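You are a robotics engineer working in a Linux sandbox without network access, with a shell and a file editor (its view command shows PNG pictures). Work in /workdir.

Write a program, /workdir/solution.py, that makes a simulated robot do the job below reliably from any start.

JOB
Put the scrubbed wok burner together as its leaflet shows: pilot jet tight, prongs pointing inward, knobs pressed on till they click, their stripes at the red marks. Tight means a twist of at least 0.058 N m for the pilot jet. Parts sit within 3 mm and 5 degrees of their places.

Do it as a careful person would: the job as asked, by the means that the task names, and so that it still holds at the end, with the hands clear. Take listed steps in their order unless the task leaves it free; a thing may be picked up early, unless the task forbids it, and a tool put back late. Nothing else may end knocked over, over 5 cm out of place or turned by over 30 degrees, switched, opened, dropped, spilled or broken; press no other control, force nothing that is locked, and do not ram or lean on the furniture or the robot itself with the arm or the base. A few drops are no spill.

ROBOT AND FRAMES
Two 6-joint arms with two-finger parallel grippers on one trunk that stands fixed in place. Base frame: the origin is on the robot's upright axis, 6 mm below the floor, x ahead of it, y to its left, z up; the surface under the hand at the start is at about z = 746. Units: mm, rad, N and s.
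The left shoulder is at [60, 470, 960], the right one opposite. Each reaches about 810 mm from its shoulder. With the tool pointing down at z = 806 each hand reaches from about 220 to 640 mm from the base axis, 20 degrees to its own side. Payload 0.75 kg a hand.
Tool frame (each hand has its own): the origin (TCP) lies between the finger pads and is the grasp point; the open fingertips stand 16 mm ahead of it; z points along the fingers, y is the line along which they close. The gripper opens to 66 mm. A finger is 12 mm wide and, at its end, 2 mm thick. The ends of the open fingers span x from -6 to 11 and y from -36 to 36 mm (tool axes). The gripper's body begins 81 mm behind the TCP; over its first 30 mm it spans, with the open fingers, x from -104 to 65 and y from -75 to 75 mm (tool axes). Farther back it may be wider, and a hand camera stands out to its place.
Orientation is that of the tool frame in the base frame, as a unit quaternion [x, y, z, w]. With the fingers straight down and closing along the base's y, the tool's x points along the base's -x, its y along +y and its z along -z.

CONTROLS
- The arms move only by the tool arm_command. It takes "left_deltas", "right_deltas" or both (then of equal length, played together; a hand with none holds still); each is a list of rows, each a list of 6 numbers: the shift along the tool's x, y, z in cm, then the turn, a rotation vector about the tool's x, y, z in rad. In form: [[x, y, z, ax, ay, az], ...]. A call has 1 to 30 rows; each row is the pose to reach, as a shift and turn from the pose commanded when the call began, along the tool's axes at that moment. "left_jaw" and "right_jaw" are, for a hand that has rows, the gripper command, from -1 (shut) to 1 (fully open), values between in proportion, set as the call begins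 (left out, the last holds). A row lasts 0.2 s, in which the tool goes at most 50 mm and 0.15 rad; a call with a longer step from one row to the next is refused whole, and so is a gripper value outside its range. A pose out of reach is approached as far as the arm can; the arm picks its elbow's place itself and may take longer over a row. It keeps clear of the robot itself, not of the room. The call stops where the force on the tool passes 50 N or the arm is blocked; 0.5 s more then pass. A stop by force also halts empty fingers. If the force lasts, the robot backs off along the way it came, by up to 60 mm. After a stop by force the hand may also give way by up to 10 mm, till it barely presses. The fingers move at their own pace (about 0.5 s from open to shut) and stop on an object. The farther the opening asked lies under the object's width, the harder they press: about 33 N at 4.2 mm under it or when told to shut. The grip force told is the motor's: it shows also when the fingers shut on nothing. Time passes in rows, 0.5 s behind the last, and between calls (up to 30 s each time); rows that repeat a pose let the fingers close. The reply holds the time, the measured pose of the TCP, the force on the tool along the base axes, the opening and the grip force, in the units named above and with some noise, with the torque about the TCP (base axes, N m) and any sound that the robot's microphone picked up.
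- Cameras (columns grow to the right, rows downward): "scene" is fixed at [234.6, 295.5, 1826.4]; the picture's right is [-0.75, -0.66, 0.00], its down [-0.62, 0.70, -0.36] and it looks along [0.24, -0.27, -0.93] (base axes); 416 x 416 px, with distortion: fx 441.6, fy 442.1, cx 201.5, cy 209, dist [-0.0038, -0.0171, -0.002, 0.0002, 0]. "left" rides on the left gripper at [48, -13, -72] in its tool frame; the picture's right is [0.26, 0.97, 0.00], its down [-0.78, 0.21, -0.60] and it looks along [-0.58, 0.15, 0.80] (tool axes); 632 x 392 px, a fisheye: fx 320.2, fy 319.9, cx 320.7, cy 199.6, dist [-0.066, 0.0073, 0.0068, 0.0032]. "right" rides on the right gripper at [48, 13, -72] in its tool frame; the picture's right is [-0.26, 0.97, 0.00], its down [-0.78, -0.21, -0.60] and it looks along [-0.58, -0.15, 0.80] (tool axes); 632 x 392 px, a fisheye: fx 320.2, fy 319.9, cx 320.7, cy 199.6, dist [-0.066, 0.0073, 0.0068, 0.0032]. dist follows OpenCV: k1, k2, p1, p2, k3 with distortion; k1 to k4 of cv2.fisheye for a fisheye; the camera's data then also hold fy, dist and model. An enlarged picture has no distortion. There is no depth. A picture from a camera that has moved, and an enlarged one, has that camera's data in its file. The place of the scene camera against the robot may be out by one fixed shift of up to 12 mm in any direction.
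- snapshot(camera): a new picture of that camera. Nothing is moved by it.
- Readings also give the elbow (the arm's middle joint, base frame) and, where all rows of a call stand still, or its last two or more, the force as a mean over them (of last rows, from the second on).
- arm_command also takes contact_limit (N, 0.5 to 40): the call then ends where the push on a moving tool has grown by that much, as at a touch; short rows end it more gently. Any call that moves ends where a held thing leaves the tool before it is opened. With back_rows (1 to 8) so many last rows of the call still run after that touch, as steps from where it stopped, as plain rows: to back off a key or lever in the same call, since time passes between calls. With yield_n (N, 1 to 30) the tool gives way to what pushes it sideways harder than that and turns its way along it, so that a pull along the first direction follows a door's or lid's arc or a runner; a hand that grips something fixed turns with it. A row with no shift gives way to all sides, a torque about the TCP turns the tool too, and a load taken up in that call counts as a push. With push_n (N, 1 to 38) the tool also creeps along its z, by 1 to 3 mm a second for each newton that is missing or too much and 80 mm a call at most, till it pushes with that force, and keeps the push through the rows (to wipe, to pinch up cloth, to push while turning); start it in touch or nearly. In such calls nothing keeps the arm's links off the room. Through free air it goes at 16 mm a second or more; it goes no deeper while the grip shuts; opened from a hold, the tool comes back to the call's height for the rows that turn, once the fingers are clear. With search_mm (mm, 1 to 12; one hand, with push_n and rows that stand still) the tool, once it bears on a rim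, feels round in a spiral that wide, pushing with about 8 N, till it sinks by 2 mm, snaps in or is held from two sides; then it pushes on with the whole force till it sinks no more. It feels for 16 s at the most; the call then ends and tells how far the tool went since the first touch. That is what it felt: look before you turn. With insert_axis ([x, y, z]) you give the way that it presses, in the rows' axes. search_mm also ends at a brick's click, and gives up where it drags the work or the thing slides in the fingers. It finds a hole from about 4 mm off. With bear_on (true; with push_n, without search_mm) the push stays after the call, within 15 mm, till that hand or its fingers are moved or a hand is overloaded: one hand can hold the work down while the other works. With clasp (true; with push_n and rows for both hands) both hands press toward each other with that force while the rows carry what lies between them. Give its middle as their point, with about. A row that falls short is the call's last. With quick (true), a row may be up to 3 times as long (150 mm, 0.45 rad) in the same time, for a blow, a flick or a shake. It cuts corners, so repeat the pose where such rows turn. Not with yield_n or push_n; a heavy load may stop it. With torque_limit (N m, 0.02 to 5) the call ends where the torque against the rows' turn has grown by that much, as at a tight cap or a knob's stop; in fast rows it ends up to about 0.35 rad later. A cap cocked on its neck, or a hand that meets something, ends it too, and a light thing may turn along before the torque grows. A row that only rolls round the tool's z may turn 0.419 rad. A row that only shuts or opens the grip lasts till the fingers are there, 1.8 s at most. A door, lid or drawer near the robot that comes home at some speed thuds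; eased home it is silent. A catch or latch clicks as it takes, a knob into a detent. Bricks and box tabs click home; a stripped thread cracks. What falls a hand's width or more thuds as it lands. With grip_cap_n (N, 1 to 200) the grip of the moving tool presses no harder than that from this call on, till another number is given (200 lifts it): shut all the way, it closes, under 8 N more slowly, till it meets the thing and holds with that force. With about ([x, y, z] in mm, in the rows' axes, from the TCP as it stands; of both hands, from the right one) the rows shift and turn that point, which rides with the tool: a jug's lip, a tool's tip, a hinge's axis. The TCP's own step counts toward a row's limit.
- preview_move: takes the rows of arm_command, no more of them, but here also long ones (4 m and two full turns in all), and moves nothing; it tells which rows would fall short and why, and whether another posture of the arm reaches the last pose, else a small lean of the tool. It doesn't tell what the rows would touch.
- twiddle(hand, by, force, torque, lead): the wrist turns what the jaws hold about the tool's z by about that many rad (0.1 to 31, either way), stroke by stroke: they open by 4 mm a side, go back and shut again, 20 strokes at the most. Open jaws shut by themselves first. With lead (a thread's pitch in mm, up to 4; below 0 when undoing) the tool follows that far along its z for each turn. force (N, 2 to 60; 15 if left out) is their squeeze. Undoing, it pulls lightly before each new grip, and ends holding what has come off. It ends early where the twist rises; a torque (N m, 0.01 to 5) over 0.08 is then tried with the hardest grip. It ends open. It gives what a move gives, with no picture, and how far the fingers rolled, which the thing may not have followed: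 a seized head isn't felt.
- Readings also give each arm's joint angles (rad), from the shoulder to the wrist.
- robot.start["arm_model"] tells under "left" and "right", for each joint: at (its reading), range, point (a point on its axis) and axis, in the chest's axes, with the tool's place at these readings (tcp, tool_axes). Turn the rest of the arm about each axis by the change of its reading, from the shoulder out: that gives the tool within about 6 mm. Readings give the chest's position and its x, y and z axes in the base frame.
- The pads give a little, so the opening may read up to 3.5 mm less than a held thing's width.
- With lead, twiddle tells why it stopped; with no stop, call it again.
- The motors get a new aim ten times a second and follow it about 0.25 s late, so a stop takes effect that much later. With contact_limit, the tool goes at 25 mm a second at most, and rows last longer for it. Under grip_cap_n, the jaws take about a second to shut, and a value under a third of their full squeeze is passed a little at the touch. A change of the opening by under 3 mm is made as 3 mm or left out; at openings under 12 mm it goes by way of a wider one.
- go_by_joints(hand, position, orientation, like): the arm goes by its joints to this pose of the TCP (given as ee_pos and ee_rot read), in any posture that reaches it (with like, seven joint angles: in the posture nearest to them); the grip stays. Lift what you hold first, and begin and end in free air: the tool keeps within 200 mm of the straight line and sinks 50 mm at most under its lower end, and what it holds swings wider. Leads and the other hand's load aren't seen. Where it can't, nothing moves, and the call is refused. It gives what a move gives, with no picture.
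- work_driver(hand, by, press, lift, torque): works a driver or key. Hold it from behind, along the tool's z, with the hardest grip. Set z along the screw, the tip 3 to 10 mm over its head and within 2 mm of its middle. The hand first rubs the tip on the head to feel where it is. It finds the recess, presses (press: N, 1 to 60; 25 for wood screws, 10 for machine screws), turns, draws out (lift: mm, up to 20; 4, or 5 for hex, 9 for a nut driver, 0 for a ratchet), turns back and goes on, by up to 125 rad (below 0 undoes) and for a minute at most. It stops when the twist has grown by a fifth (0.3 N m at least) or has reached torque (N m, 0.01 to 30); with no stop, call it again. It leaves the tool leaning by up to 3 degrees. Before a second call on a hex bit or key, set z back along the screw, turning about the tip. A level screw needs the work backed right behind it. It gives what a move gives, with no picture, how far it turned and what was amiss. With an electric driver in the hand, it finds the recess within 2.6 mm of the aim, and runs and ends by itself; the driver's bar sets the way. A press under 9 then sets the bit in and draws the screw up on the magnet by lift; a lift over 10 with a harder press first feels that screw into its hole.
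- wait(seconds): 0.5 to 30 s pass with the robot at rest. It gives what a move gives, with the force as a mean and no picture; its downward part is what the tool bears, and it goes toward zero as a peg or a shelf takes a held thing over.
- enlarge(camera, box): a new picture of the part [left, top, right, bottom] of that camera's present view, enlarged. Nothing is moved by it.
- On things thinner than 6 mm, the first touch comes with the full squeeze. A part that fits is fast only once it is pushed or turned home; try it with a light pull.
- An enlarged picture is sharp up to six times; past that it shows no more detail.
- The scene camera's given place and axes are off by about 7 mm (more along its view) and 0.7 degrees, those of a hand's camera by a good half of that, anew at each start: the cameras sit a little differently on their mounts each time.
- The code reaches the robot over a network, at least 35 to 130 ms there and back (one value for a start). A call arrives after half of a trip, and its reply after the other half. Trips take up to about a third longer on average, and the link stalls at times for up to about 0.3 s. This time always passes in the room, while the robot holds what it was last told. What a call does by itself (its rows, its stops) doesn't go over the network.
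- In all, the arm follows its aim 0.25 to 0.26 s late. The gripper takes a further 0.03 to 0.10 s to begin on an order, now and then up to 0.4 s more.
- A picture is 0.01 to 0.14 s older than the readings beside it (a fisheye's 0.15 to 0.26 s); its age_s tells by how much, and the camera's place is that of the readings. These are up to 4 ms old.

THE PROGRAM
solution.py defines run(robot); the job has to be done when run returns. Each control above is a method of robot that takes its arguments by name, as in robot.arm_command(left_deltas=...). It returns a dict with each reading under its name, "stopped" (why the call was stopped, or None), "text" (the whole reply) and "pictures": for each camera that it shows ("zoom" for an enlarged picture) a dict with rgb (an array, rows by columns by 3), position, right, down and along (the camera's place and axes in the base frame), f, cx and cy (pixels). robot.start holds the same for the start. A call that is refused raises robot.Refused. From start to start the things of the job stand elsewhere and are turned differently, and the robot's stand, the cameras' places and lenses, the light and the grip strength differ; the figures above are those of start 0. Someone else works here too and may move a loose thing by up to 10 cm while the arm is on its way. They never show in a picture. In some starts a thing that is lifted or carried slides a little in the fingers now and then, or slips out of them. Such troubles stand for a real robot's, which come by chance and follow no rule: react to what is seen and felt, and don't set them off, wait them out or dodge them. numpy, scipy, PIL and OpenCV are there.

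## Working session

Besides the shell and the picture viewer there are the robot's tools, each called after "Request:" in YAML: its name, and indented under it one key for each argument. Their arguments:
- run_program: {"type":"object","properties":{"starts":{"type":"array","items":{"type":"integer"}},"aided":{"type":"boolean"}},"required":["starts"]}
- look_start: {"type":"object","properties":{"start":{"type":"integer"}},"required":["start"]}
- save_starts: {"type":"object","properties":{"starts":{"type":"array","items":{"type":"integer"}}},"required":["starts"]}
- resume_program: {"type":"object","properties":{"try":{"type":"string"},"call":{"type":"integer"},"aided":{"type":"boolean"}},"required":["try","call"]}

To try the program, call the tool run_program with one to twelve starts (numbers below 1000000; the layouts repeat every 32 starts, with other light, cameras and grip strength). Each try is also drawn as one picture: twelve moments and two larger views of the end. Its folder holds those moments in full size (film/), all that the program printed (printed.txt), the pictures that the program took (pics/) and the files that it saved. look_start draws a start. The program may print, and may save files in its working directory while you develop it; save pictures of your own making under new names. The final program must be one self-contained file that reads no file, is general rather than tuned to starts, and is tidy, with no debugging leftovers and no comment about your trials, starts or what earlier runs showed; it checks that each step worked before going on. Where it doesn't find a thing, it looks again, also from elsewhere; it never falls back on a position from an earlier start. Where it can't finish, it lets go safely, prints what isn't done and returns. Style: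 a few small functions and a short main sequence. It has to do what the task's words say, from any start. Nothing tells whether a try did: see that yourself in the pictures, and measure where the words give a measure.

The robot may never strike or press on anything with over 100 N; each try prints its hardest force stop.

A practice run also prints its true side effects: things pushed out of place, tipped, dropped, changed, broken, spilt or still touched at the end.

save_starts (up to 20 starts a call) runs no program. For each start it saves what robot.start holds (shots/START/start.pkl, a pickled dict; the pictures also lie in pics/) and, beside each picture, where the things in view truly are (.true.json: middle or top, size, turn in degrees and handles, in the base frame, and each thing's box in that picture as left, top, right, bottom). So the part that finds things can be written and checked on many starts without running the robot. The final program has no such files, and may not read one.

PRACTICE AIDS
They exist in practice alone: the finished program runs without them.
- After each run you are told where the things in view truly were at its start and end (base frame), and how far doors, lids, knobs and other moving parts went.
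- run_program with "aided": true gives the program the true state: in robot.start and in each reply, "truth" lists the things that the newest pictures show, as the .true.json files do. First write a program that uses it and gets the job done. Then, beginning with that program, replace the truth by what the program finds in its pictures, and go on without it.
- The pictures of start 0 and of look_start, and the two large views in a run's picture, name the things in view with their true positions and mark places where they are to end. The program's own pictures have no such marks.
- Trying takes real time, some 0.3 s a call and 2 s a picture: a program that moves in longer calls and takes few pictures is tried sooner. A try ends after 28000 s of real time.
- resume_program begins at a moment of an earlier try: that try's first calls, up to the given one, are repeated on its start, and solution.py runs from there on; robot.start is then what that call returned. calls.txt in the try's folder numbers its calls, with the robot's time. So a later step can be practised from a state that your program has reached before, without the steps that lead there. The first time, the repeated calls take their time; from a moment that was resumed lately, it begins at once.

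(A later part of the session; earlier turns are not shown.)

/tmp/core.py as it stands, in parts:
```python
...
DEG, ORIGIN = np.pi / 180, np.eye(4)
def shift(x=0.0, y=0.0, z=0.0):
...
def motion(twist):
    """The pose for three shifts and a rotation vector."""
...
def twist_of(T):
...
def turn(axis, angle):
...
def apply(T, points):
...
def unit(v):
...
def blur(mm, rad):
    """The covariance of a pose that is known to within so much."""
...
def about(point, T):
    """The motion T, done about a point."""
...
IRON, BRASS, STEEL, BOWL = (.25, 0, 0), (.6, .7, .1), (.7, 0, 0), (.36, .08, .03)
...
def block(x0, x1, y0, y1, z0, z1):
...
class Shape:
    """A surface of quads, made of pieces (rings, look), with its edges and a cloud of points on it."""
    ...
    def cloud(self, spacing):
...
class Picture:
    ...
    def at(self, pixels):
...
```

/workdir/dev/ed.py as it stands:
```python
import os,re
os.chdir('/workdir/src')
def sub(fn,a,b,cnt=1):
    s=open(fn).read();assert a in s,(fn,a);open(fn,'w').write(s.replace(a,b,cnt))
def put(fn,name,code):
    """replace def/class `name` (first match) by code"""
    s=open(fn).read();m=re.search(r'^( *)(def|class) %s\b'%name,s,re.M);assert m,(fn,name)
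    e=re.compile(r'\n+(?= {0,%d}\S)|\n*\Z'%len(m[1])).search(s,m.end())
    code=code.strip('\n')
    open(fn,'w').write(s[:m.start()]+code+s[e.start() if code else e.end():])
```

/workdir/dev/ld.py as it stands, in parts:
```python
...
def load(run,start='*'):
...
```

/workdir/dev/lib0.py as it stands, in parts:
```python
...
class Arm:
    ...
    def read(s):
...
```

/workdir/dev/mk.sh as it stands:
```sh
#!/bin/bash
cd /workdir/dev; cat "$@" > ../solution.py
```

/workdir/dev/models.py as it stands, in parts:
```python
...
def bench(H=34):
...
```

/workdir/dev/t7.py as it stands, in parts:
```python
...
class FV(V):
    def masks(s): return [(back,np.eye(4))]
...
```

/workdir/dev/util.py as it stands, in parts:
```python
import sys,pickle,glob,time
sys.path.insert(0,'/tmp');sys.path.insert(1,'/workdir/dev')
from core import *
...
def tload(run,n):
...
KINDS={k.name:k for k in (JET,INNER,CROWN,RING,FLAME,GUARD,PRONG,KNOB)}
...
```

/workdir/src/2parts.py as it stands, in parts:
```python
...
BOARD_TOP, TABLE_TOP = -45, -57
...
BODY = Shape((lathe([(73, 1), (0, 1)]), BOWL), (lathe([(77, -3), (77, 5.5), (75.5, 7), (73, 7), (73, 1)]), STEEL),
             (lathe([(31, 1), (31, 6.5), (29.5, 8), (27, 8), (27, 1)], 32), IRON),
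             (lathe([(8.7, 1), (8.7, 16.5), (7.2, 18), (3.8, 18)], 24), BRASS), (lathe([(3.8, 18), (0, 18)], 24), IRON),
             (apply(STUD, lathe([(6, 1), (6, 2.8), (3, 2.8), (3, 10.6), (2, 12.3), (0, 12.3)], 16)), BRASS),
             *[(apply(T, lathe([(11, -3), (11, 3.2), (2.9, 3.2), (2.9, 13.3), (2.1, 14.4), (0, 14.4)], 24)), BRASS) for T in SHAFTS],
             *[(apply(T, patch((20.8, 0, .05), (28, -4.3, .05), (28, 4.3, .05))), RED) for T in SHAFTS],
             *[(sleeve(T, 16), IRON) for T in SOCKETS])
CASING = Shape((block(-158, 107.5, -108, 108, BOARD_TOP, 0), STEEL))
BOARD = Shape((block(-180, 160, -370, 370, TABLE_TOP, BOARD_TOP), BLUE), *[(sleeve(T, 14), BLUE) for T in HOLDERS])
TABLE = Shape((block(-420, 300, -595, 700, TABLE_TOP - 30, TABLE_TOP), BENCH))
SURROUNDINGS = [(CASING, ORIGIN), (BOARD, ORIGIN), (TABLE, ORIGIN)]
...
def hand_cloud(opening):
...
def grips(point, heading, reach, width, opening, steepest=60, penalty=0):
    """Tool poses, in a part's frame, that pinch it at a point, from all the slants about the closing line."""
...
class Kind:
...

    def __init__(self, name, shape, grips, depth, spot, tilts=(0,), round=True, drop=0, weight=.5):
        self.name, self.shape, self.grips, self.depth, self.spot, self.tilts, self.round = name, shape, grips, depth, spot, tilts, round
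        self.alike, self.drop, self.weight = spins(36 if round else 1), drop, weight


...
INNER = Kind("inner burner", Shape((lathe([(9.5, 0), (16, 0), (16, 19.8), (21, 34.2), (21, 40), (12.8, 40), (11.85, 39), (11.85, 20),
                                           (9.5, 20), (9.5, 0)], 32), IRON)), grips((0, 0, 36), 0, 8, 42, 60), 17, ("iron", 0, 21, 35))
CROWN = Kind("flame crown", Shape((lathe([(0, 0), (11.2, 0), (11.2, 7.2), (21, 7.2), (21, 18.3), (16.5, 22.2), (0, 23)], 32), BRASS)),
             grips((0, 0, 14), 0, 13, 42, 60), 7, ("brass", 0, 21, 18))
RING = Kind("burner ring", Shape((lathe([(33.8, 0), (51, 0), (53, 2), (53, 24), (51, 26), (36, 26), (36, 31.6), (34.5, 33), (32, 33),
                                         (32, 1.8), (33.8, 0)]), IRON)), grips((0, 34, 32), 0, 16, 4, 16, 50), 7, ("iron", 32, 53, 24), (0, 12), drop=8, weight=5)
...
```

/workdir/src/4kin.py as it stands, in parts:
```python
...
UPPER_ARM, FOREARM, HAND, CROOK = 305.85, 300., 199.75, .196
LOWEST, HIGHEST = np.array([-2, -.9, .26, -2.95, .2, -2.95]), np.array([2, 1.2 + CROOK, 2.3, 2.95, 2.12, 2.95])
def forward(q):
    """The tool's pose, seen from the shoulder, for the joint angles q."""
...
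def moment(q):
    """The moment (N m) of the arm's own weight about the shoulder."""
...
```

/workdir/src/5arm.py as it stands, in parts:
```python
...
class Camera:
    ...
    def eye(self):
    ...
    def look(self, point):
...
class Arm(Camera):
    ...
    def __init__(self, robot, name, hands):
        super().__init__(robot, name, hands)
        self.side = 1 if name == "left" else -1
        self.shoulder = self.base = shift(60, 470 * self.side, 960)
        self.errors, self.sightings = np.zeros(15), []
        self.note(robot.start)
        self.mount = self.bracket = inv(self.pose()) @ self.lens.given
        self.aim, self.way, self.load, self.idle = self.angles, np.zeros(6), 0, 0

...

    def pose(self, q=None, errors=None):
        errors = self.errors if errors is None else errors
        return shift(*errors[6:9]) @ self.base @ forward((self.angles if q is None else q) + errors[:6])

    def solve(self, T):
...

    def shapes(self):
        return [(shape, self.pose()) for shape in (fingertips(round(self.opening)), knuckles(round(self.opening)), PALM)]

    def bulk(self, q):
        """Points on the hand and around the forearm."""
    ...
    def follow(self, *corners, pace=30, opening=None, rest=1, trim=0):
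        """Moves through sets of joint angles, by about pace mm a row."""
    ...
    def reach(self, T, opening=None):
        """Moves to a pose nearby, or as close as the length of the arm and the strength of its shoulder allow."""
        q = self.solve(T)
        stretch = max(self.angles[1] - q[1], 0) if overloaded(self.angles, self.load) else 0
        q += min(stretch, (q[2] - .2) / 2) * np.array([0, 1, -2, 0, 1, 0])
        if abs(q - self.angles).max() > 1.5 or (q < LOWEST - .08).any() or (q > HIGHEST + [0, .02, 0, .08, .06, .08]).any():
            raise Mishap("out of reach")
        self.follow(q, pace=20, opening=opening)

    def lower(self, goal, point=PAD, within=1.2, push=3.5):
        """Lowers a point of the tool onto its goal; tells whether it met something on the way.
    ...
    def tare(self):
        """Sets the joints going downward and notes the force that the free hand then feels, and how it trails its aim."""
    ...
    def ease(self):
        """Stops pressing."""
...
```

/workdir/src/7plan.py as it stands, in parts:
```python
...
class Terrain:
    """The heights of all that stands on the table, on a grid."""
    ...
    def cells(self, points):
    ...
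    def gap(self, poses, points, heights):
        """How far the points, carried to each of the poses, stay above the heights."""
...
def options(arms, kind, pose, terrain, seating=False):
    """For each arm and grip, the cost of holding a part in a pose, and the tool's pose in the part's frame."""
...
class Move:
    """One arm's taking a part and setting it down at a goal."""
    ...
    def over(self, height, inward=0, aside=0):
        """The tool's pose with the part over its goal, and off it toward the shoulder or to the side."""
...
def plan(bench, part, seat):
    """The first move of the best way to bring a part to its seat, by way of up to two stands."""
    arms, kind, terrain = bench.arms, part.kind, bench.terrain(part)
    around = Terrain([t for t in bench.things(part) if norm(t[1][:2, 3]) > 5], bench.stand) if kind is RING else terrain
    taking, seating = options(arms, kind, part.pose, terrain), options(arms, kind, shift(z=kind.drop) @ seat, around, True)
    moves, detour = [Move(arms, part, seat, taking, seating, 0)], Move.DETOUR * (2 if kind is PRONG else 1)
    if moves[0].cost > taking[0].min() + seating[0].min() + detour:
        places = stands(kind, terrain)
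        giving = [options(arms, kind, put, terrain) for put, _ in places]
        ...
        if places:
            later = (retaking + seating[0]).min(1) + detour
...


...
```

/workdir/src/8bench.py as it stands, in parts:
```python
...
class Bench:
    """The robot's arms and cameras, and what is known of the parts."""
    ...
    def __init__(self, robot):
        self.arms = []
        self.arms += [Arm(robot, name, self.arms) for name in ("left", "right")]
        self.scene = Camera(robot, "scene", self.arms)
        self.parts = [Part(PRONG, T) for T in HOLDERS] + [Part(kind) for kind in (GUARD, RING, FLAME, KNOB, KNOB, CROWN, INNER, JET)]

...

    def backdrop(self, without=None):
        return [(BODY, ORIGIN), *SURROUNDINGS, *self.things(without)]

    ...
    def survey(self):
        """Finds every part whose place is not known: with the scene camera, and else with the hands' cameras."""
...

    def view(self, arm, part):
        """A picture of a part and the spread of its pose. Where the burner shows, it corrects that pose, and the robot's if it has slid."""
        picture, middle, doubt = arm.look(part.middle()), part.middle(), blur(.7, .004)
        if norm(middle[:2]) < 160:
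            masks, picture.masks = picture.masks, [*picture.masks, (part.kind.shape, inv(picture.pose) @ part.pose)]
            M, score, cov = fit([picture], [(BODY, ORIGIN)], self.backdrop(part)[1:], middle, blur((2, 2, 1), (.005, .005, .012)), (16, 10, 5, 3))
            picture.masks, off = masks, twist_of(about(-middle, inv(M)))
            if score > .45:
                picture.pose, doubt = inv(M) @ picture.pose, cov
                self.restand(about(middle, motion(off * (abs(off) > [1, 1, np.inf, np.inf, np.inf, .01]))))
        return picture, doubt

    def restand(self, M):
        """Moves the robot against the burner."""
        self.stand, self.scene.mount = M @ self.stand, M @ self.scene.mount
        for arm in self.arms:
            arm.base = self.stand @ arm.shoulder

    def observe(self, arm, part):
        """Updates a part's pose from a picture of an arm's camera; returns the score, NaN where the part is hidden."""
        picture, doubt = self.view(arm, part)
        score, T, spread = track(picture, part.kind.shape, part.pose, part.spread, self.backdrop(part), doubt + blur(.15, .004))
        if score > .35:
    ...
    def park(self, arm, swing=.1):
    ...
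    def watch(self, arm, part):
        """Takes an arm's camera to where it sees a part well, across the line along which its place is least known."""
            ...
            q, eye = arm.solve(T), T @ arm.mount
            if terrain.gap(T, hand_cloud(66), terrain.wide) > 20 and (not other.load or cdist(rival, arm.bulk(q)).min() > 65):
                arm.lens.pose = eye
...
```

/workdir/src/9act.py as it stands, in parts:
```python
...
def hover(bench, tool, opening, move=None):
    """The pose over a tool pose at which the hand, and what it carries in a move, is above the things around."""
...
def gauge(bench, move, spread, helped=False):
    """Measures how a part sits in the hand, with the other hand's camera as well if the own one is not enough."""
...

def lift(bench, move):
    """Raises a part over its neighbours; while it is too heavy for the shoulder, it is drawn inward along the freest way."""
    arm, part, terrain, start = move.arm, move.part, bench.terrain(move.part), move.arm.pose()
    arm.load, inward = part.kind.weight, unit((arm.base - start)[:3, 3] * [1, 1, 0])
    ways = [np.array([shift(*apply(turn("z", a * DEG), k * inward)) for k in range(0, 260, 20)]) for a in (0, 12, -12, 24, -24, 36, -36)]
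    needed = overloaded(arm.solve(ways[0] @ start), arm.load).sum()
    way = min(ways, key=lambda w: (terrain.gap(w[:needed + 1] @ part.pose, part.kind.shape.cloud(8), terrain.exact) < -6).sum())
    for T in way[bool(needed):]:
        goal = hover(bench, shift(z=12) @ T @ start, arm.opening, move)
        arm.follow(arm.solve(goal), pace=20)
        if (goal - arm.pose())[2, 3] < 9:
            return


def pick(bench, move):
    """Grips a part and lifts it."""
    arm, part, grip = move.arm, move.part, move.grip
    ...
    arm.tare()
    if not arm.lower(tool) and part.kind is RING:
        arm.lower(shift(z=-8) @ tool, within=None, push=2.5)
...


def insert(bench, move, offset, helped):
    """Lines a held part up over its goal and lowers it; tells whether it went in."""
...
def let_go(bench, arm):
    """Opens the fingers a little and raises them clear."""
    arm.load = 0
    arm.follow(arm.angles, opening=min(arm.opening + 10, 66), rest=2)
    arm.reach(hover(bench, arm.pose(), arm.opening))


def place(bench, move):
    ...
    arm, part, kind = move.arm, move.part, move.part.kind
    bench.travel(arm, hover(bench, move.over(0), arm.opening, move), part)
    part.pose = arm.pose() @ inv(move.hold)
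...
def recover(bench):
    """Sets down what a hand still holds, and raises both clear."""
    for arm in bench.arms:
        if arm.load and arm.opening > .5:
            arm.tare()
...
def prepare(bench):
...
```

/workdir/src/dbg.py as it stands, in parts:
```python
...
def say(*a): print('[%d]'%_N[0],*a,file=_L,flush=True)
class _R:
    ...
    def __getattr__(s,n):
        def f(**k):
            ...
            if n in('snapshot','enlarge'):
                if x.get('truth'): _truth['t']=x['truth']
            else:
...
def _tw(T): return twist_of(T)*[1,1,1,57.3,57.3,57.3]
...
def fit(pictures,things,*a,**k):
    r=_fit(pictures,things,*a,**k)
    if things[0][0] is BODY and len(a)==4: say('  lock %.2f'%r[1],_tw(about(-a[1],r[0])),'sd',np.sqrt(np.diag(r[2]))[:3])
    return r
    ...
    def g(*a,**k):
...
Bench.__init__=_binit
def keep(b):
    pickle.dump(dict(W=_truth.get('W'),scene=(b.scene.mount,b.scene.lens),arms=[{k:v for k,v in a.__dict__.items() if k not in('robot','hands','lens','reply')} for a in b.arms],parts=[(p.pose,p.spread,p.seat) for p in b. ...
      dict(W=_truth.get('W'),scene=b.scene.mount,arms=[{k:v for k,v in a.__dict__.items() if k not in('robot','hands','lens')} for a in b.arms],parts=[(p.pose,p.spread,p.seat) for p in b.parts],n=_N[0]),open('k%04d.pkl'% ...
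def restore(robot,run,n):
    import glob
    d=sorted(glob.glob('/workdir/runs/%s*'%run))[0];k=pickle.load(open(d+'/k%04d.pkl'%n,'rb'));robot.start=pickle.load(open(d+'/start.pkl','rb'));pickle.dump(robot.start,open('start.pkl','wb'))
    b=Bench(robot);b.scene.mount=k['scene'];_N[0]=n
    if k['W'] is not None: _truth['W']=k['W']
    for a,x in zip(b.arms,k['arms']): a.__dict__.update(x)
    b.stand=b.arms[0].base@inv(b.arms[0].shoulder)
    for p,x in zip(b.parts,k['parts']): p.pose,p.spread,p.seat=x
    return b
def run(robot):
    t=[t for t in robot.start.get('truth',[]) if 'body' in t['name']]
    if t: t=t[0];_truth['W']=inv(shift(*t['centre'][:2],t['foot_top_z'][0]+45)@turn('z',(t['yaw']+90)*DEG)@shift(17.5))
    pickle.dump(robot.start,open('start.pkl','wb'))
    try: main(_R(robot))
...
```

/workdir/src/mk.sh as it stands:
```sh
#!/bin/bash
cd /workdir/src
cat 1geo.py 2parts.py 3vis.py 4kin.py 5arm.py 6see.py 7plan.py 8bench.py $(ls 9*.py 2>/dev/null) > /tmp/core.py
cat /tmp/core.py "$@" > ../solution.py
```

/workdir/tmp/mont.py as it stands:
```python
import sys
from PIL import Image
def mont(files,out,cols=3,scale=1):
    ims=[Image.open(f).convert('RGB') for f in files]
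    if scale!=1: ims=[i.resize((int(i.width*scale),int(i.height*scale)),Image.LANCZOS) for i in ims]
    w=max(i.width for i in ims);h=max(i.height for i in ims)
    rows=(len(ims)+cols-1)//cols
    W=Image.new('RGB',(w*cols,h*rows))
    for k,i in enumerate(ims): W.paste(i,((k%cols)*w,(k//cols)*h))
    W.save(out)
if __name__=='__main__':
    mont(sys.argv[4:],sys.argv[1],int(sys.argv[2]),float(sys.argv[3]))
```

View /tmp/m.png

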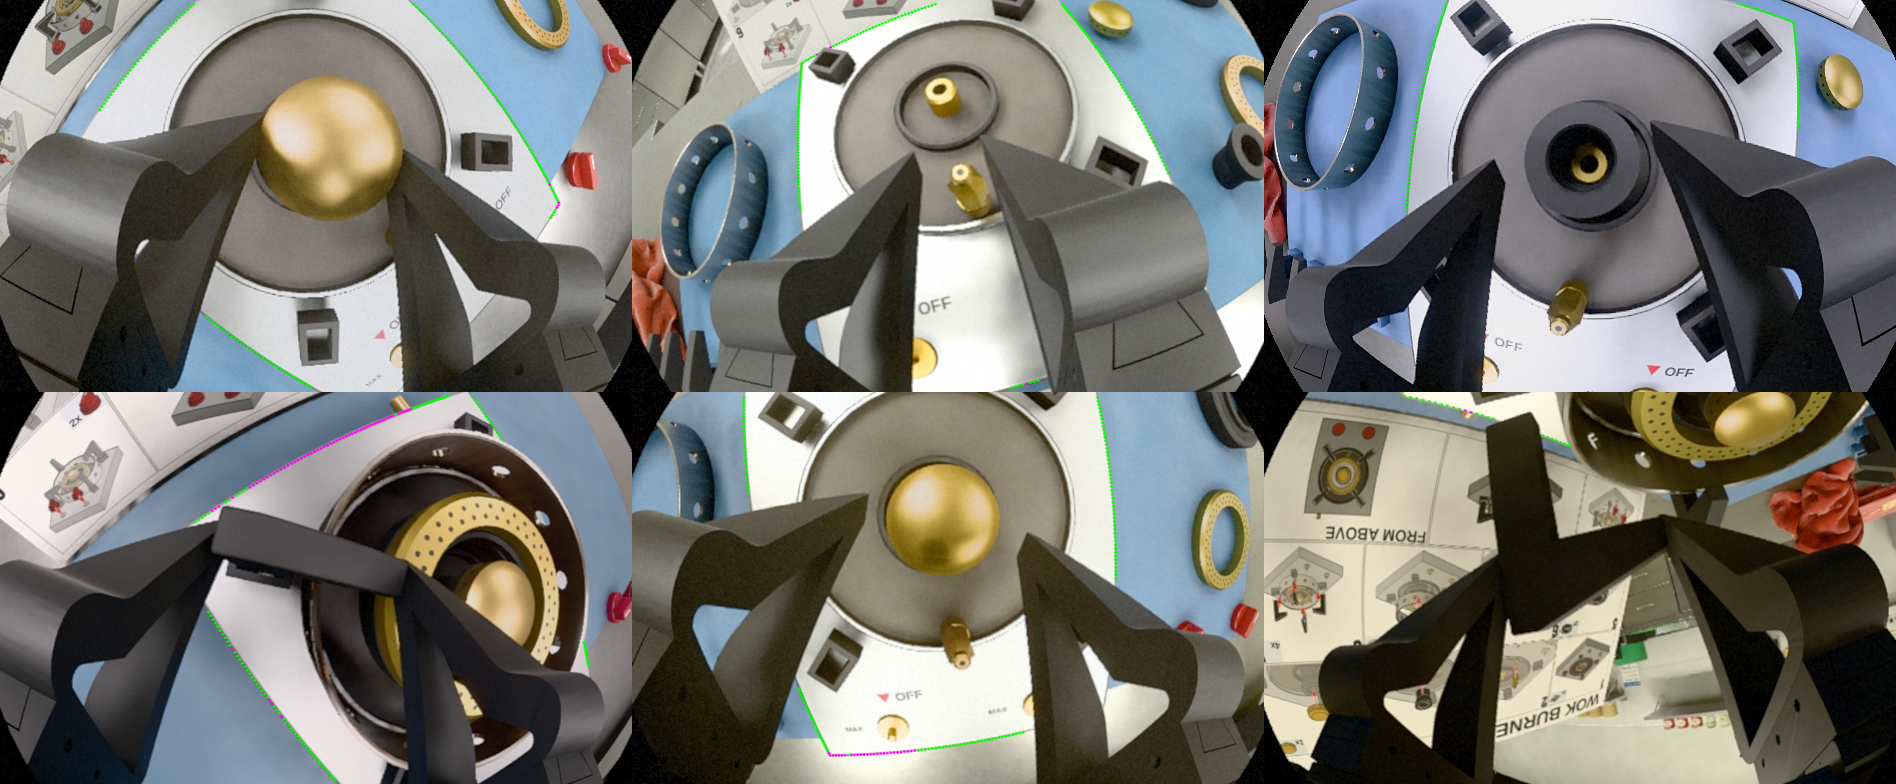

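```bash
cd /workdir && python - <<'E'
import json
for s in (0,1,5,7,12,21,27):
    T=json.load(open(f'/workdir/shots/{s}/pics/000_scene.true.json'))['things']
    print([ (t['size']) for t in T if 'body' in t['name']],end=' ')
print();print([t for t in T if 'body' in t['name']][0]);print([(t['name'],t['size']) for t in T if 'prong' not in t['name']])
E
cat runs/032_start13/printed.txt | tail -5; cd runs/032_start13; python ../../tmp/mont.py /tmp/m.png 2 1 $(ls film/* | tail -2)
```

```text
[[220.0, 285.0, 63.0]] [[220.0, 285.0, 63.0]] [[220.0, 285.0, 63.0]] [[220.0, 285.0, 63.0]] [[220.0, 285.0, 63.0]] [[220.0, 285.0, 63.0]] [[220.0, 285.0, 63.0]] 
{'name': 'wok burner body', 'centre': [630.0, -108.0, 776.0], 'size': [220.0, 285.0, 63.0], 'yaw': -93.0, 'tilt': 0, 'foot_top_z': [744.0, 807.0], 'box': [87, 126, 225, 255]}
[('inner burner', [42.0, 42.0, 40.0]), ('flame crown', [42.0, 42.0, 23.0]), ('burner ring', [106.0, 106.0, 33.0]), ('flame ring', [106.0, 106.0, 16.0]), ('wind guard', [162.0, 162.0, 46.0]), ('pilot jet', [15.0, 15.0, 40.0]), ('gas knob', [36.0, 38.0, 30.0]), ('gas knob', [36.0, 38.0, 30.0]), ('wok burner body', [220.0, 285.0, 63.0]), ('burner board', [740.0, 340.0, 26.0])]
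CUT
real 2068 s {'go_by_joints': 5, 'arm_command': 1737, 'enlarge': 69, 'snapshot': 110}
```

View /tmp/m.png

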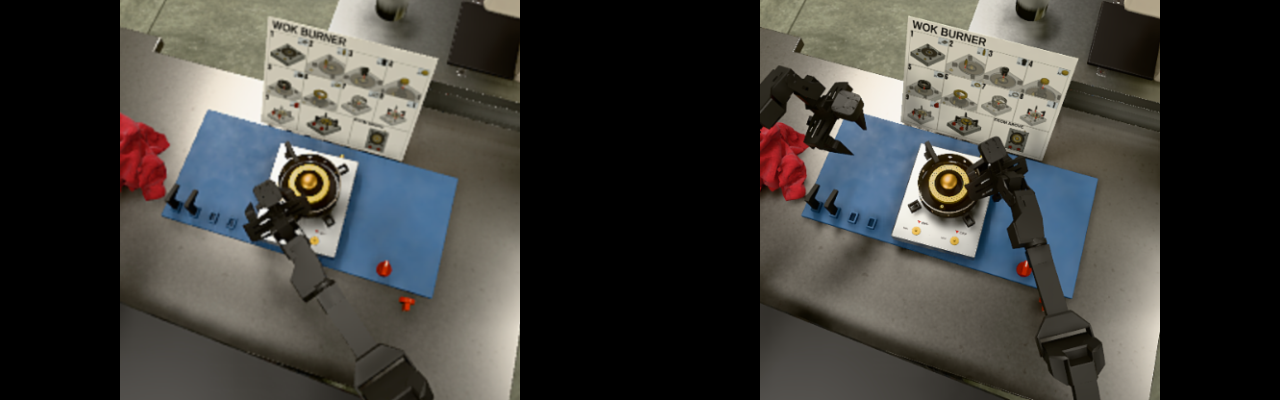

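```bash
cd /workdir && cp -r src tmp/src_bak2 && cat > /tmp/e.py <<'E'
import sys;sys.path.insert(0,'/workdir/dev')
from ed import *
sub('2parts.py','CASING = Shape((block(-158, 107.5, -108, 108, BOARD_TOP, 0), STEEL))','CASING = Shape((block(-158.5, 110, -110, 110, BOARD_TOP, 0), STEEL), rounding=4)')
put('7plan.py','__init__','''
    def __init__(self, things, stand, board):
        grid = np.stack(np.meshgrid(*[c + self.CELL * np.arange(n) for c, n in zip(self.CORNER, self.CELLS)], 0, indexing="ij"), -1)[:, :, 0]
        x, y, _ = np.moveaxis(apply(inv(board), grid), 2, 0)
        leaflet, cloth = (x > 160) & (abs(y) < 240), (y > 380) & (abs(x + 30) < 140)
        areas = [(abs(grid + [25, 0, 0]) <= [134, 110, 0]).all(2), (abs(x + 10) <= 170) & (abs(y) <= 370), leaflet, cloth, apply(inv(stand), grid)[..., 0] < 195]
        self.exact = np.select(areas, [0, BOARD_TOP, 4 * (x - 170), np.minimum(.6 * (y - 445), 100), stand[2, 3] + 850], TABLE_TOP)
        for shape, T in [(BODY, ORIGIN), (BOARD, board), *things]:
            points = apply(T, shape.cloud(1.7))
            np.maximum.at(self.exact, self.cells(points), points[:, 2])
        self.near, self.wide = [cv2.dilate(self.exact, cv2.getStructuringElement(cv2.MORPH_ELLIPSE, (n, n))) for n in (3, 11)]
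        self.firm = cv2.erode(np.where(leaflet | cloth, TABLE_TOP, self.exact), np.ones((5, 5)))
''')
sub('7plan.py','around = Terrain([t for t in bench.things(part) if norm(t[1][:2, 3]) > 5], bench.stand) if kind is RING else terrain',
 'around = bench.terrain(part, *[p for p in bench.parts if p.kind in (INNER, CROWN)]) if kind is RING else terrain')
sub('8bench.py','''        self.scene = Camera(robot, "scene", self.arms)
''','''        self.scene, self.stand, self.board = Camera(robot, "scene", self.arms), ORIGIN, ORIGIN
''')
put('8bench.py','things','''
    def things(self, *without):
        return [(p.kind.shape, p.pose) for p in self.parts if p not in without and p.pose is not None]
''')
put('8bench.py','terrain','''
    def terrain(self, *without):
        return Terrain(self.things(*without), self.stand, self.board)
''')
put('8bench.py','backdrop','''
    def backdrop(self, *without):
        return [(BODY, ORIGIN), (CASING, ORIGIN), (BOARD, self.board), (TABLE, self.board), *self.things(*without)]
''')
put('8bench.py','view','''
    def view(self, arm, part):
        """A picture of a part and the spread of the picture's pose, which is corrected by the burner where that shows."""
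        picture, middle, doubt = arm.look(part.middle()), part.middle(), blur(.7, .004)
        if norm(middle[:2]) < 160 and middle[2] > 0:
            masks, picture.masks = picture.masks, [*picture.masks, (part.kind.shape, inv(picture.pose) @ part.pose)]
            self.keep_up(picture, part)
            M, score, cov = fit([picture], [(BODY, ORIGIN)], self.backdrop(part)[1:], middle, blur((2, 2, 1), (.005, .005, .012)), (10, 5, 3))
            picture.masks, off = masks, twist_of(about(-middle, inv(M)))
            if score > .45:
                picture.pose, doubt = inv(M) @ picture.pose, cov
                self.restand(about(middle, motion(off * (abs(off) > [1, 1, np.inf, np.inf, np.inf, .01]))))
        return picture, doubt

    def keep_up(self, picture, *without):
        """Follows the burner where a picture shows that it has slid on its board."""
        things = self.backdrop(*without)
        M, score, _ = fit([picture], things[:2], things[2:], np.zeros(3), blur((8, 8, .01), (1e-5, 1e-5, .06)), (24, 16, 10, 5), 300)
        if score > .45 and norm(twist_of(M) * [1, 1, 0, 0, 0, 100]) > 2.5:
            picture.pose = inv(M) @ picture.pose
            self.restand(inv(M))
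''')
put('8bench.py','restand','''
    def restand(self, M):
        """Moves the robot, and all else that is not on the burner, against the burner."""
        self.stand, self.board, self.scene.mount = M @ self.stand, M @ self.board, M @ self.scene.mount
        for arm in self.arms:
            arm.base = self.stand @ arm.shoulder
        for part in self.parts:
            if part.pose is not None and (part.middle()[2] < 0 or any(arm.held is part for arm in self.arms)):
                part.pose = M @ part.pose
''')
put('8bench.py','travel','''
    def travel(self, arm, goal, opening=None):
        """Swings an arm to a pose, just high enough to pass over everything."""
        points, terrain, other = hand_cloud(66), self.terrain(arm.held), self.other(arm)
        if arm.held:
            points = np.r_[hand_cloud(arm.opening), apply(inv(arm.pose()) @ arm.held.pose, arm.held.kind.shape.cloud(8))]
        ends, heights = np.array([arm.angles, np.clip(arm.solve(goal), LOWEST - .06, HIGHEST + .02)]), np.maximum(terrain.wide, -10)
        for level in range(10, 300, 10):
            a, b = [arm.raised(q, level - z) for q, z in zip(ends, terrain.gap(arm.pose(ends), points, 0 * heights))]
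            if terrain.gap(arm.pose(np.linspace(a, b, 40)), points, heights).min() > 18:
                break
        if cdist(np.concatenate([arm.bulk(q) for q in (*np.linspace(a, b, 12)[1:], ends[1])]), other.bulk(other.angles)).min() < 50 and not other.held:
            self.park(other)
        arm.follow(a, b, pace=26 if arm.held else 45, opening=opening, rest=0)
        arm.follow(ends[1], pace=22)
''')
sub('8bench.py','(not other.load or','(not other.held or')
sub('5arm.py','self.aim, self.way, self.load, self.idle = self.angles, np.zeros(6), 0, 0','self.aim, self.way, self.held, self.idle = self.angles, np.zeros(6), None, 0')
sub('5arm.py','''    def pose(self, q=None, errors=None):''','''    @property
    def load(self):
        return self.held.kind.weight if self.held else 0

    def pose(self, q=None, errors=None):''')
sub('5arm.py','''    def shapes(self):''','''    def raised(self, q, height):
        """A posture with the tool higher: by the elbow as far as the shoulder is overloaded, and else by the shoulder."""
        stretch = np.clip(height / FOREARM, 0, max(q[2] - .2, 0)) * overloaded(q, self.load)
        q, before = q + stretch * np.array([0, 0, -1, 0, np.cos(q[3]), 0]), forward(q)[2, 3]
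        return q - max(before + height - forward(q)[2, 3], 0) / norm(forward(q)[:2, 3]) * np.eye(6)[1]

    def shapes(self):''')
put('4kin.py','overloaded','''
def overloaded(q, weight, limit=10.7):
    """Whether a weight (N) is held so far out that the shoulder can still lower it, but no longer raise it."""
    return moment(q) + weight * norm(forward(q)[..., :2, 3], axis=-1) / 1000 > limit
''')
put('9act.py','lift','''
def lift(bench, move):
    """Raises a part over its neighbours; while it is too heavy for the shoulder, it is drawn inward along the freest way."""
    arm, part, terrain, start = move.arm, move.part, bench.terrain(move.part), move.arm.pose()
    arm.held, inward = part, unit((arm.base - start)[:3, 3] * [1, 1, 0])
    if part.kind.weight < 3:
        return arm.reach(hover(bench, shift(z=15) @ start, arm.opening, move))
    ways = [np.array([shift(*apply(turn("z", a * DEG), k * inward)) for k in range(0, 300, 20)]) for a in (0, 12, -12, 24, -24, 36, -36)]
    needs = [overloaded(arm.solve(way @ start), arm.load, 10.3).sum() for way in ways]
    way, need = min(zip(ways, needs), key=lambda w: (terrain.gap(w[0][:w[1] + 1] @ part.pose, part.kind.shape.cloud(8), terrain.exact) < -6).sum())
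    for k in range(bool(need), min(need + 6, len(way))):
        goal = shift(z=32 if k >= need else 12) @ way[k] @ start
        arm.follow(arm.solve(hover(bench, goal, arm.opening, move)), pace=20, rest=2 * (k >= need))
        if k >= need and (arm.pose() - start)[2, 3] > 19:
            return
''')
sub('9act.py','''    arm.load = 0
''','''    arm.held = None
''')
sub('9act.py','bench.travel(arm, hover(bench, move.over(0), arm.opening, move), part)','bench.travel(arm, hover(bench, move.over(0), arm.opening, move))')
sub('9act.py','if arm.load and arm.opening','if arm.held and arm.opening')
s=open('dbg.py').read()
a=s.index('def keep(b):');b=s.index('def run(robot):')
s=s[:a]+'''def keep(b):
    pickle.dump(dict(W=_truth.get('W'),scene=b.scene.mount,board=b.board,arms=[{k:v for k,v in a.__dict__.items() if k not in('robot','hands','lens','held')} for a in b.arms],held=[a.held and b.parts.index(a.held) for a in b.arms],parts=[(p.pose,p.spread,p.seat) for p in b.parts],n=_N[0]),open('k%04d.pkl'%_N[0],'wb'));say('KEPT')
def restore(robot,run,n):
    import glob
    d=sorted(glob.glob('/workdir/runs/%s*'%run))[0];k=pickle.load(open(d+'/k%04d.pkl'%n,'rb'));robot.start=pickle.load(open(d+'/start.pkl','rb'));pickle.dump(robot.start,open('start.pkl','wb'))
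    b=Bench(robot);b.scene.mount=k['scene'];_N[0]=n;b.board=k.get('board',ORIGIN)
    if k['W'] is not None: _truth['W']=k['W']
    for a,x,h in zip(b.arms,k['arms'],k.get('held',[None]*2)): a.__dict__.update(x);a.held=None if h is None else b.parts[h]
    b.stand=b.arms[0].base@inv(b.arms[0].shoulder)
    for p,x in zip(b.parts,k['parts']): p.pose,p.spread,p.seat=x
    return b
def _world(L):
    t=[t for t in L if 'body' in t['name']]
    if t: t=t[0];_truth['W']=inv(shift(*t['centre'][:2],t['foot_top_z'][0]+45)@turn('z',(t['yaw']+90)*DEG)@shift(17.5))
'''+s[b:]
s=s.replace('''    t=[t for t in robot.start.get('truth',[]) if 'body' in t['name']]
    if t: t=t[0];_truth['W']=inv(shift(*t['centre'][:2],t['foot_top_z'][0]+45)@turn('z',(t['yaw']+90)*DEG)@shift(17.5))
    pickle''','''    _world(robot.start.get('truth',[]))
    pickle''').replace("if x.get('truth'): _truth['t']=x['truth']","if x.get('truth'): _truth['t']=x['truth'];_world(x['truth'])")
s=s.replace("    if things[0][0] is BODY and len(a)==4:","    if things[0][0] is BODY and len(a)==5 and norm(twist_of(r[0])*[1,1,0,0,0,100])>2.5: say('  SLID %.2f'%r[1],_tw(r[0]))\n    if things[0][0] is BODY and len(a)==4:")
open('dbg.py','w').write(s)
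open('x12.py','w').write('''_LIM[:]=[8,1300]
def main(robot):
    b=Bench(robot);prepare(b);keep(b)
    part=[p for p in b.parts if p.kind is RING][0]
    V=[(35,21),(35,18),(35,15),(35,None),(50,19),(25,19),(50,16)];k=int(robot.start['pictures']['scene']['rgb'].sum())%3;V=V[k:3]+V[:k]+V[3:]
    for slant,z in V:
        G=grips((0,34,32),0,16,4,16,50) if z is None else grips((0,42.5,z),0,16,22,34,50)
        RING.grips=[g for g in G if abs(np.degrees(np.arccos(-g['pose'][2,2]))-slant)<1]
        say('VARIANT',slant,z)
        try:
            arm=b.arms[1]
            b.watch(arm,part);part.spread=blur(6,.1)
            if not b.observe(arm,part)>.45: part.pose=None;b.survey()
            t=options(b.arms,RING,part.pose,b.terrain(part));t[0][:len(RING.grips)]=np.inf
            move=Move(b.arms,part,part.pose,t,t,1)
            if np.isinf(move.cost): continue
            _lip[0]=z is None
            pick(b,move);h0=t[1][t[0].argmin()]
            def rep(tag):
                gauge(b,move,blur(3,.15));d=inv(move.hold)[:3,2];d0=inv(h0)[:3,2]
                say('HOLD',slant,z,tag,'op',arm.opening,'slant %.0f'%abs(np.degrees(np.arctan2(d[0],-d[2]))),'droop %.0f'%np.degrees(np.arcsin(d[1])),'tipz %.1f'%apply(move.hold,[3.6,0,16])[2],'F %.1f'%arm.support)
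            rep('lifted');here=arm.pose();q=arm.raised(arm.angles,50)
            for _ in range(2):
                arm.follow(q,q-[.15,0,0,0,0,0],q,pace=26,rest=20);rep('swung')
            arm.follow(arm.solve(here));arm.tare();arm.lower(shift(z=-90)@here,within=10,push=5);arm.ease();part.pose=arm.pose()@inv(move.hold);let_go(b,arm)
        except Mishap: recover(b)
_lip=[0]
''')
sub('9act.py','and part.kind is RING:','and grip["width"] == 4 and part.kind is RING:')
E
python /tmp/e.py && src/mk.sh dbg.py x12.py && cd dev && cat > c2.py <<'E'
from util import *
for run,a,b in (('032_start13',480,700),('032_start1',0,999),('031_start7',500,900)):
    log=open('/workdir/runs/%s/log.txt'%run).read();o=[]
    for m in re.finditer(r'\[(\d+)\] +lock (\S+)',log):
        n=int(m[1])
        if not a<=n<=b: continue
        try: p,d=tload(run,n);ot=[*SURROUNDINGS[1:],*[(KINDS[k].shape,T) for k,T in d['others']]]
        except Exception: continue
        p.masks.append((KINDS[d['kind']].shape,inv(p.pose)@d['result'][1]))
        M,sc,_=fit([p],[(BODY,ORIGIN),(CASING,ORIGIN)],ot,np.zeros(3),blur((8,8,.01),(1e-5,1e-5,.06)),(24,16,10,5),300);t=twist_of(M)
        o.append('%d:%.2f(%.1f %.1f %.1f)'%(n,sc,t[0],t[1],t[5]*57))
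    print(run,' '.join(o))
E
OMP_NUM_THREADS=1 python c2.py
```

```text
032_start13 487:0.71(-0.0 -0.3 -0.0) 504:0.73(-0.0 -0.2 0.0) 507:0.74(-0.1 -0.2 -0.0) 510:0.59(0.4 -0.7 -0.1) 513:0.75(-0.1 -0.3 -0.1) 536:0.38(-5.7 7.6 2.6) 539:0.71(-0.9 3.7 3.5) 550:0.73(-0.2 -0.4 4.0) 553:0.73(-0.1 -0.3 4.2) 565:0.72(-0.2 -0.2 4.3) 567:0.73(-0.2 -0.3 4.2) 579:0.73(-0.2 -0.1 4.2) 581:0.70(-0.2 -0.2 4.3) 584:0.57(0.4 -0.1 2.4) 598:0.73(-0.2 -0.0 2.8) 599:0.67(0.2 0.0 2.1) 601:0.71(-0.2 -0.1 2.3) 602:0.56(0.3 -0.1 2.1) 617:0.73(-0.1 -0.2 2.1) 620:0.53(-0.2 -0.2 2.1) 624:0.72(-0.1 -0.3 2.2) 627:0.59(0.4 -0.6 2.2) 630:0.71(-0.2 -0.4 2.1) 644:0.70(-0.2 -0.3 2.2) 647:0.74(-0.1 -0.3 2.3) 665:0.72(-0.2 -0.2 2.2) 667:0.70(-0.3 -0.2 2.3) 678:0.71(0.0 -0.2 2.3) 680:0.69(-0.1 -0.2 2.2) 681:0.58(0.1 0.1 0.1) 695:0.69(-0.2 -0.3 0.0) 696:0.50(-0.1 -0.1 -0.2) 699:0.71(-0.2 -0.2 0.1)
032_start1 103:0.75(-0.0 0.1 0.0) 114:0.75(0.0 0.0 0.0) 117:0.73(-0.2 -0.0 0.0) 255:0.80(0.0 -0.0 0.0) 269:0.74(-0.0 0.0 0.0) 272:0.81(0.0 -0.0 -0.0) 277:0.76(-0.0 0.0 -0.0) 301:0.82(0.1 -0.0 0.0) 313:0.81(0.1 -0.0 0.1) 316:0.82(0.0 0.0 0.0)
031_start7 505:0.73(-0.0 -0.3 -0.0) 522:0.67(-0.1 -0.3 0.1) 525:0.72(-0.1 -0.4 0.0) 548:0.00(0.0 0.0 0.0) 561:0.00(0.0 0.0 0.0) 563:0.00(0.0 0.0 0.0) 569:0.00(0.0 0.0 0.0) 571:0.00(0.0 0.0 0.0) 574:0.65(0.1 -0.6 0.1) 580:0.00(0.0 0.0 0.0) 581:0.56(0.1 -0.4 0.1) 583:0.00(0.0 0.0 0.0) 584:0.61(0.1 -0.7 0.2) 596:0.00(0.0 0.0 0.0) 597:0.50(0.0 -0.3 0.2) 601:0.00(0.0 0.0 0.0) 606:0.55(0.1 0.0 -0.1) 629:0.72(0.2 -0.9 -0.3) 645:0.73(0.1 -1.4 -0.5) 648:0.73(0.2 -1.5 -0.5) 674:0.74(0.1 0.1 -0.0) 685:0.73(0.1 0.1 -0.0) 687:0.76(0.2 0.1 -0.0) 698:0.72(0.1 0.1 0.0) 700:0.72(0.1 0.0 -0.0) 703:0.62(-0.3 -0.2 0.0) 715:0.72(0.0 0.1 -0.0) 716:0.61(-0.4 -0.2 -0.0) 718:0.73(0.1 0.1 -0.0) 719:0.61(-0.3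 -0.2 -0.0) 732:0.71(0.1 0.1 -0.0) 733:0.61(-0.4 -0.2 -0.0) 735:0.73(0.1 0.1 -0.0) 736:0.64(-0.3 -0.2 -0.0) 745:0.74(0.0 0.1 0.0) 746:0.59(-0.3 -0.2 -0.0) 748:0.74(0.1 0.1 -0.0) 749:0.65(-0.3 -0.2 -0.0) 759:0.71(0.1 0.1 0.0) 760:0.60(-0.3 -0.1 0.0) 762:0.75(0.1 0.1 -0.1) 763:0.64(-0.3 -0.2 0.0) 771:0.71(0.1 0.0 -0.0) 772:0.60(-0.3 -0.2 -0.0) 784:0.51(-0.5 -0.5 -0.4)
```

```bash
cd /workdir && cat > /tmp/e.py <<'E'
import sys;sys.path.insert(0,'/workdir/dev')
from ed import *
put('8bench.py','keep_up','')
put('8bench.py','view','''
    def view(self, arm, part):
        """A picture of a part and the spread of the picture's pose, which is corrected by the burner where that shows."""
        picture, middle, doubt = arm.look(part.middle()), part.middle(), blur(.7, .004)
        if norm(middle[:2]) < 160 and middle[2] > 0:
            masks, picture.masks = picture.masks, [*picture.masks, (part.kind.shape, inv(picture.pose) @ part.pose)]
            self.keep_up(picture, things := self.backdrop(part))
            M, score, cov = fit([picture], things[:2], things[2:], middle, blur((1.5, 1.5, 1), .005), (6, 4, 3))
            picture.masks = masks
            if score > .45:
                picture.pose, doubt = inv(M) @ picture.pose, cov
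        return picture, doubt

    def keep_up(self, picture, things):
        """Follows the burner where a picture shows that it has slid on its board."""
        for reaches in ((20, 12, 8, 5), (50, 35, 24, 16, 10, 5)):
            M, score, _ = fit([picture], things[:2], things[2:], np.zeros(3), blur((8, 8, .01), (1e-5, 1e-5, .06)), reaches, 300)
            if score > .5:
                if norm(twist_of(M) * [1, 1, 0, 0, 0, 100]) > 1.5:
                    picture.pose = inv(M) @ picture.pose
                    self.restand(inv(M))
                return
''')
sub('dbg.py','[1,1,0,0,0,100])>2.5','[1,1,0,0,0,100])>1.5')
E
python /tmp/e.py && src/mk.sh dbg.py x12.py && python -c "import ast;ast.parse(open('solution.py').read())"
```

```text
(no output)
```

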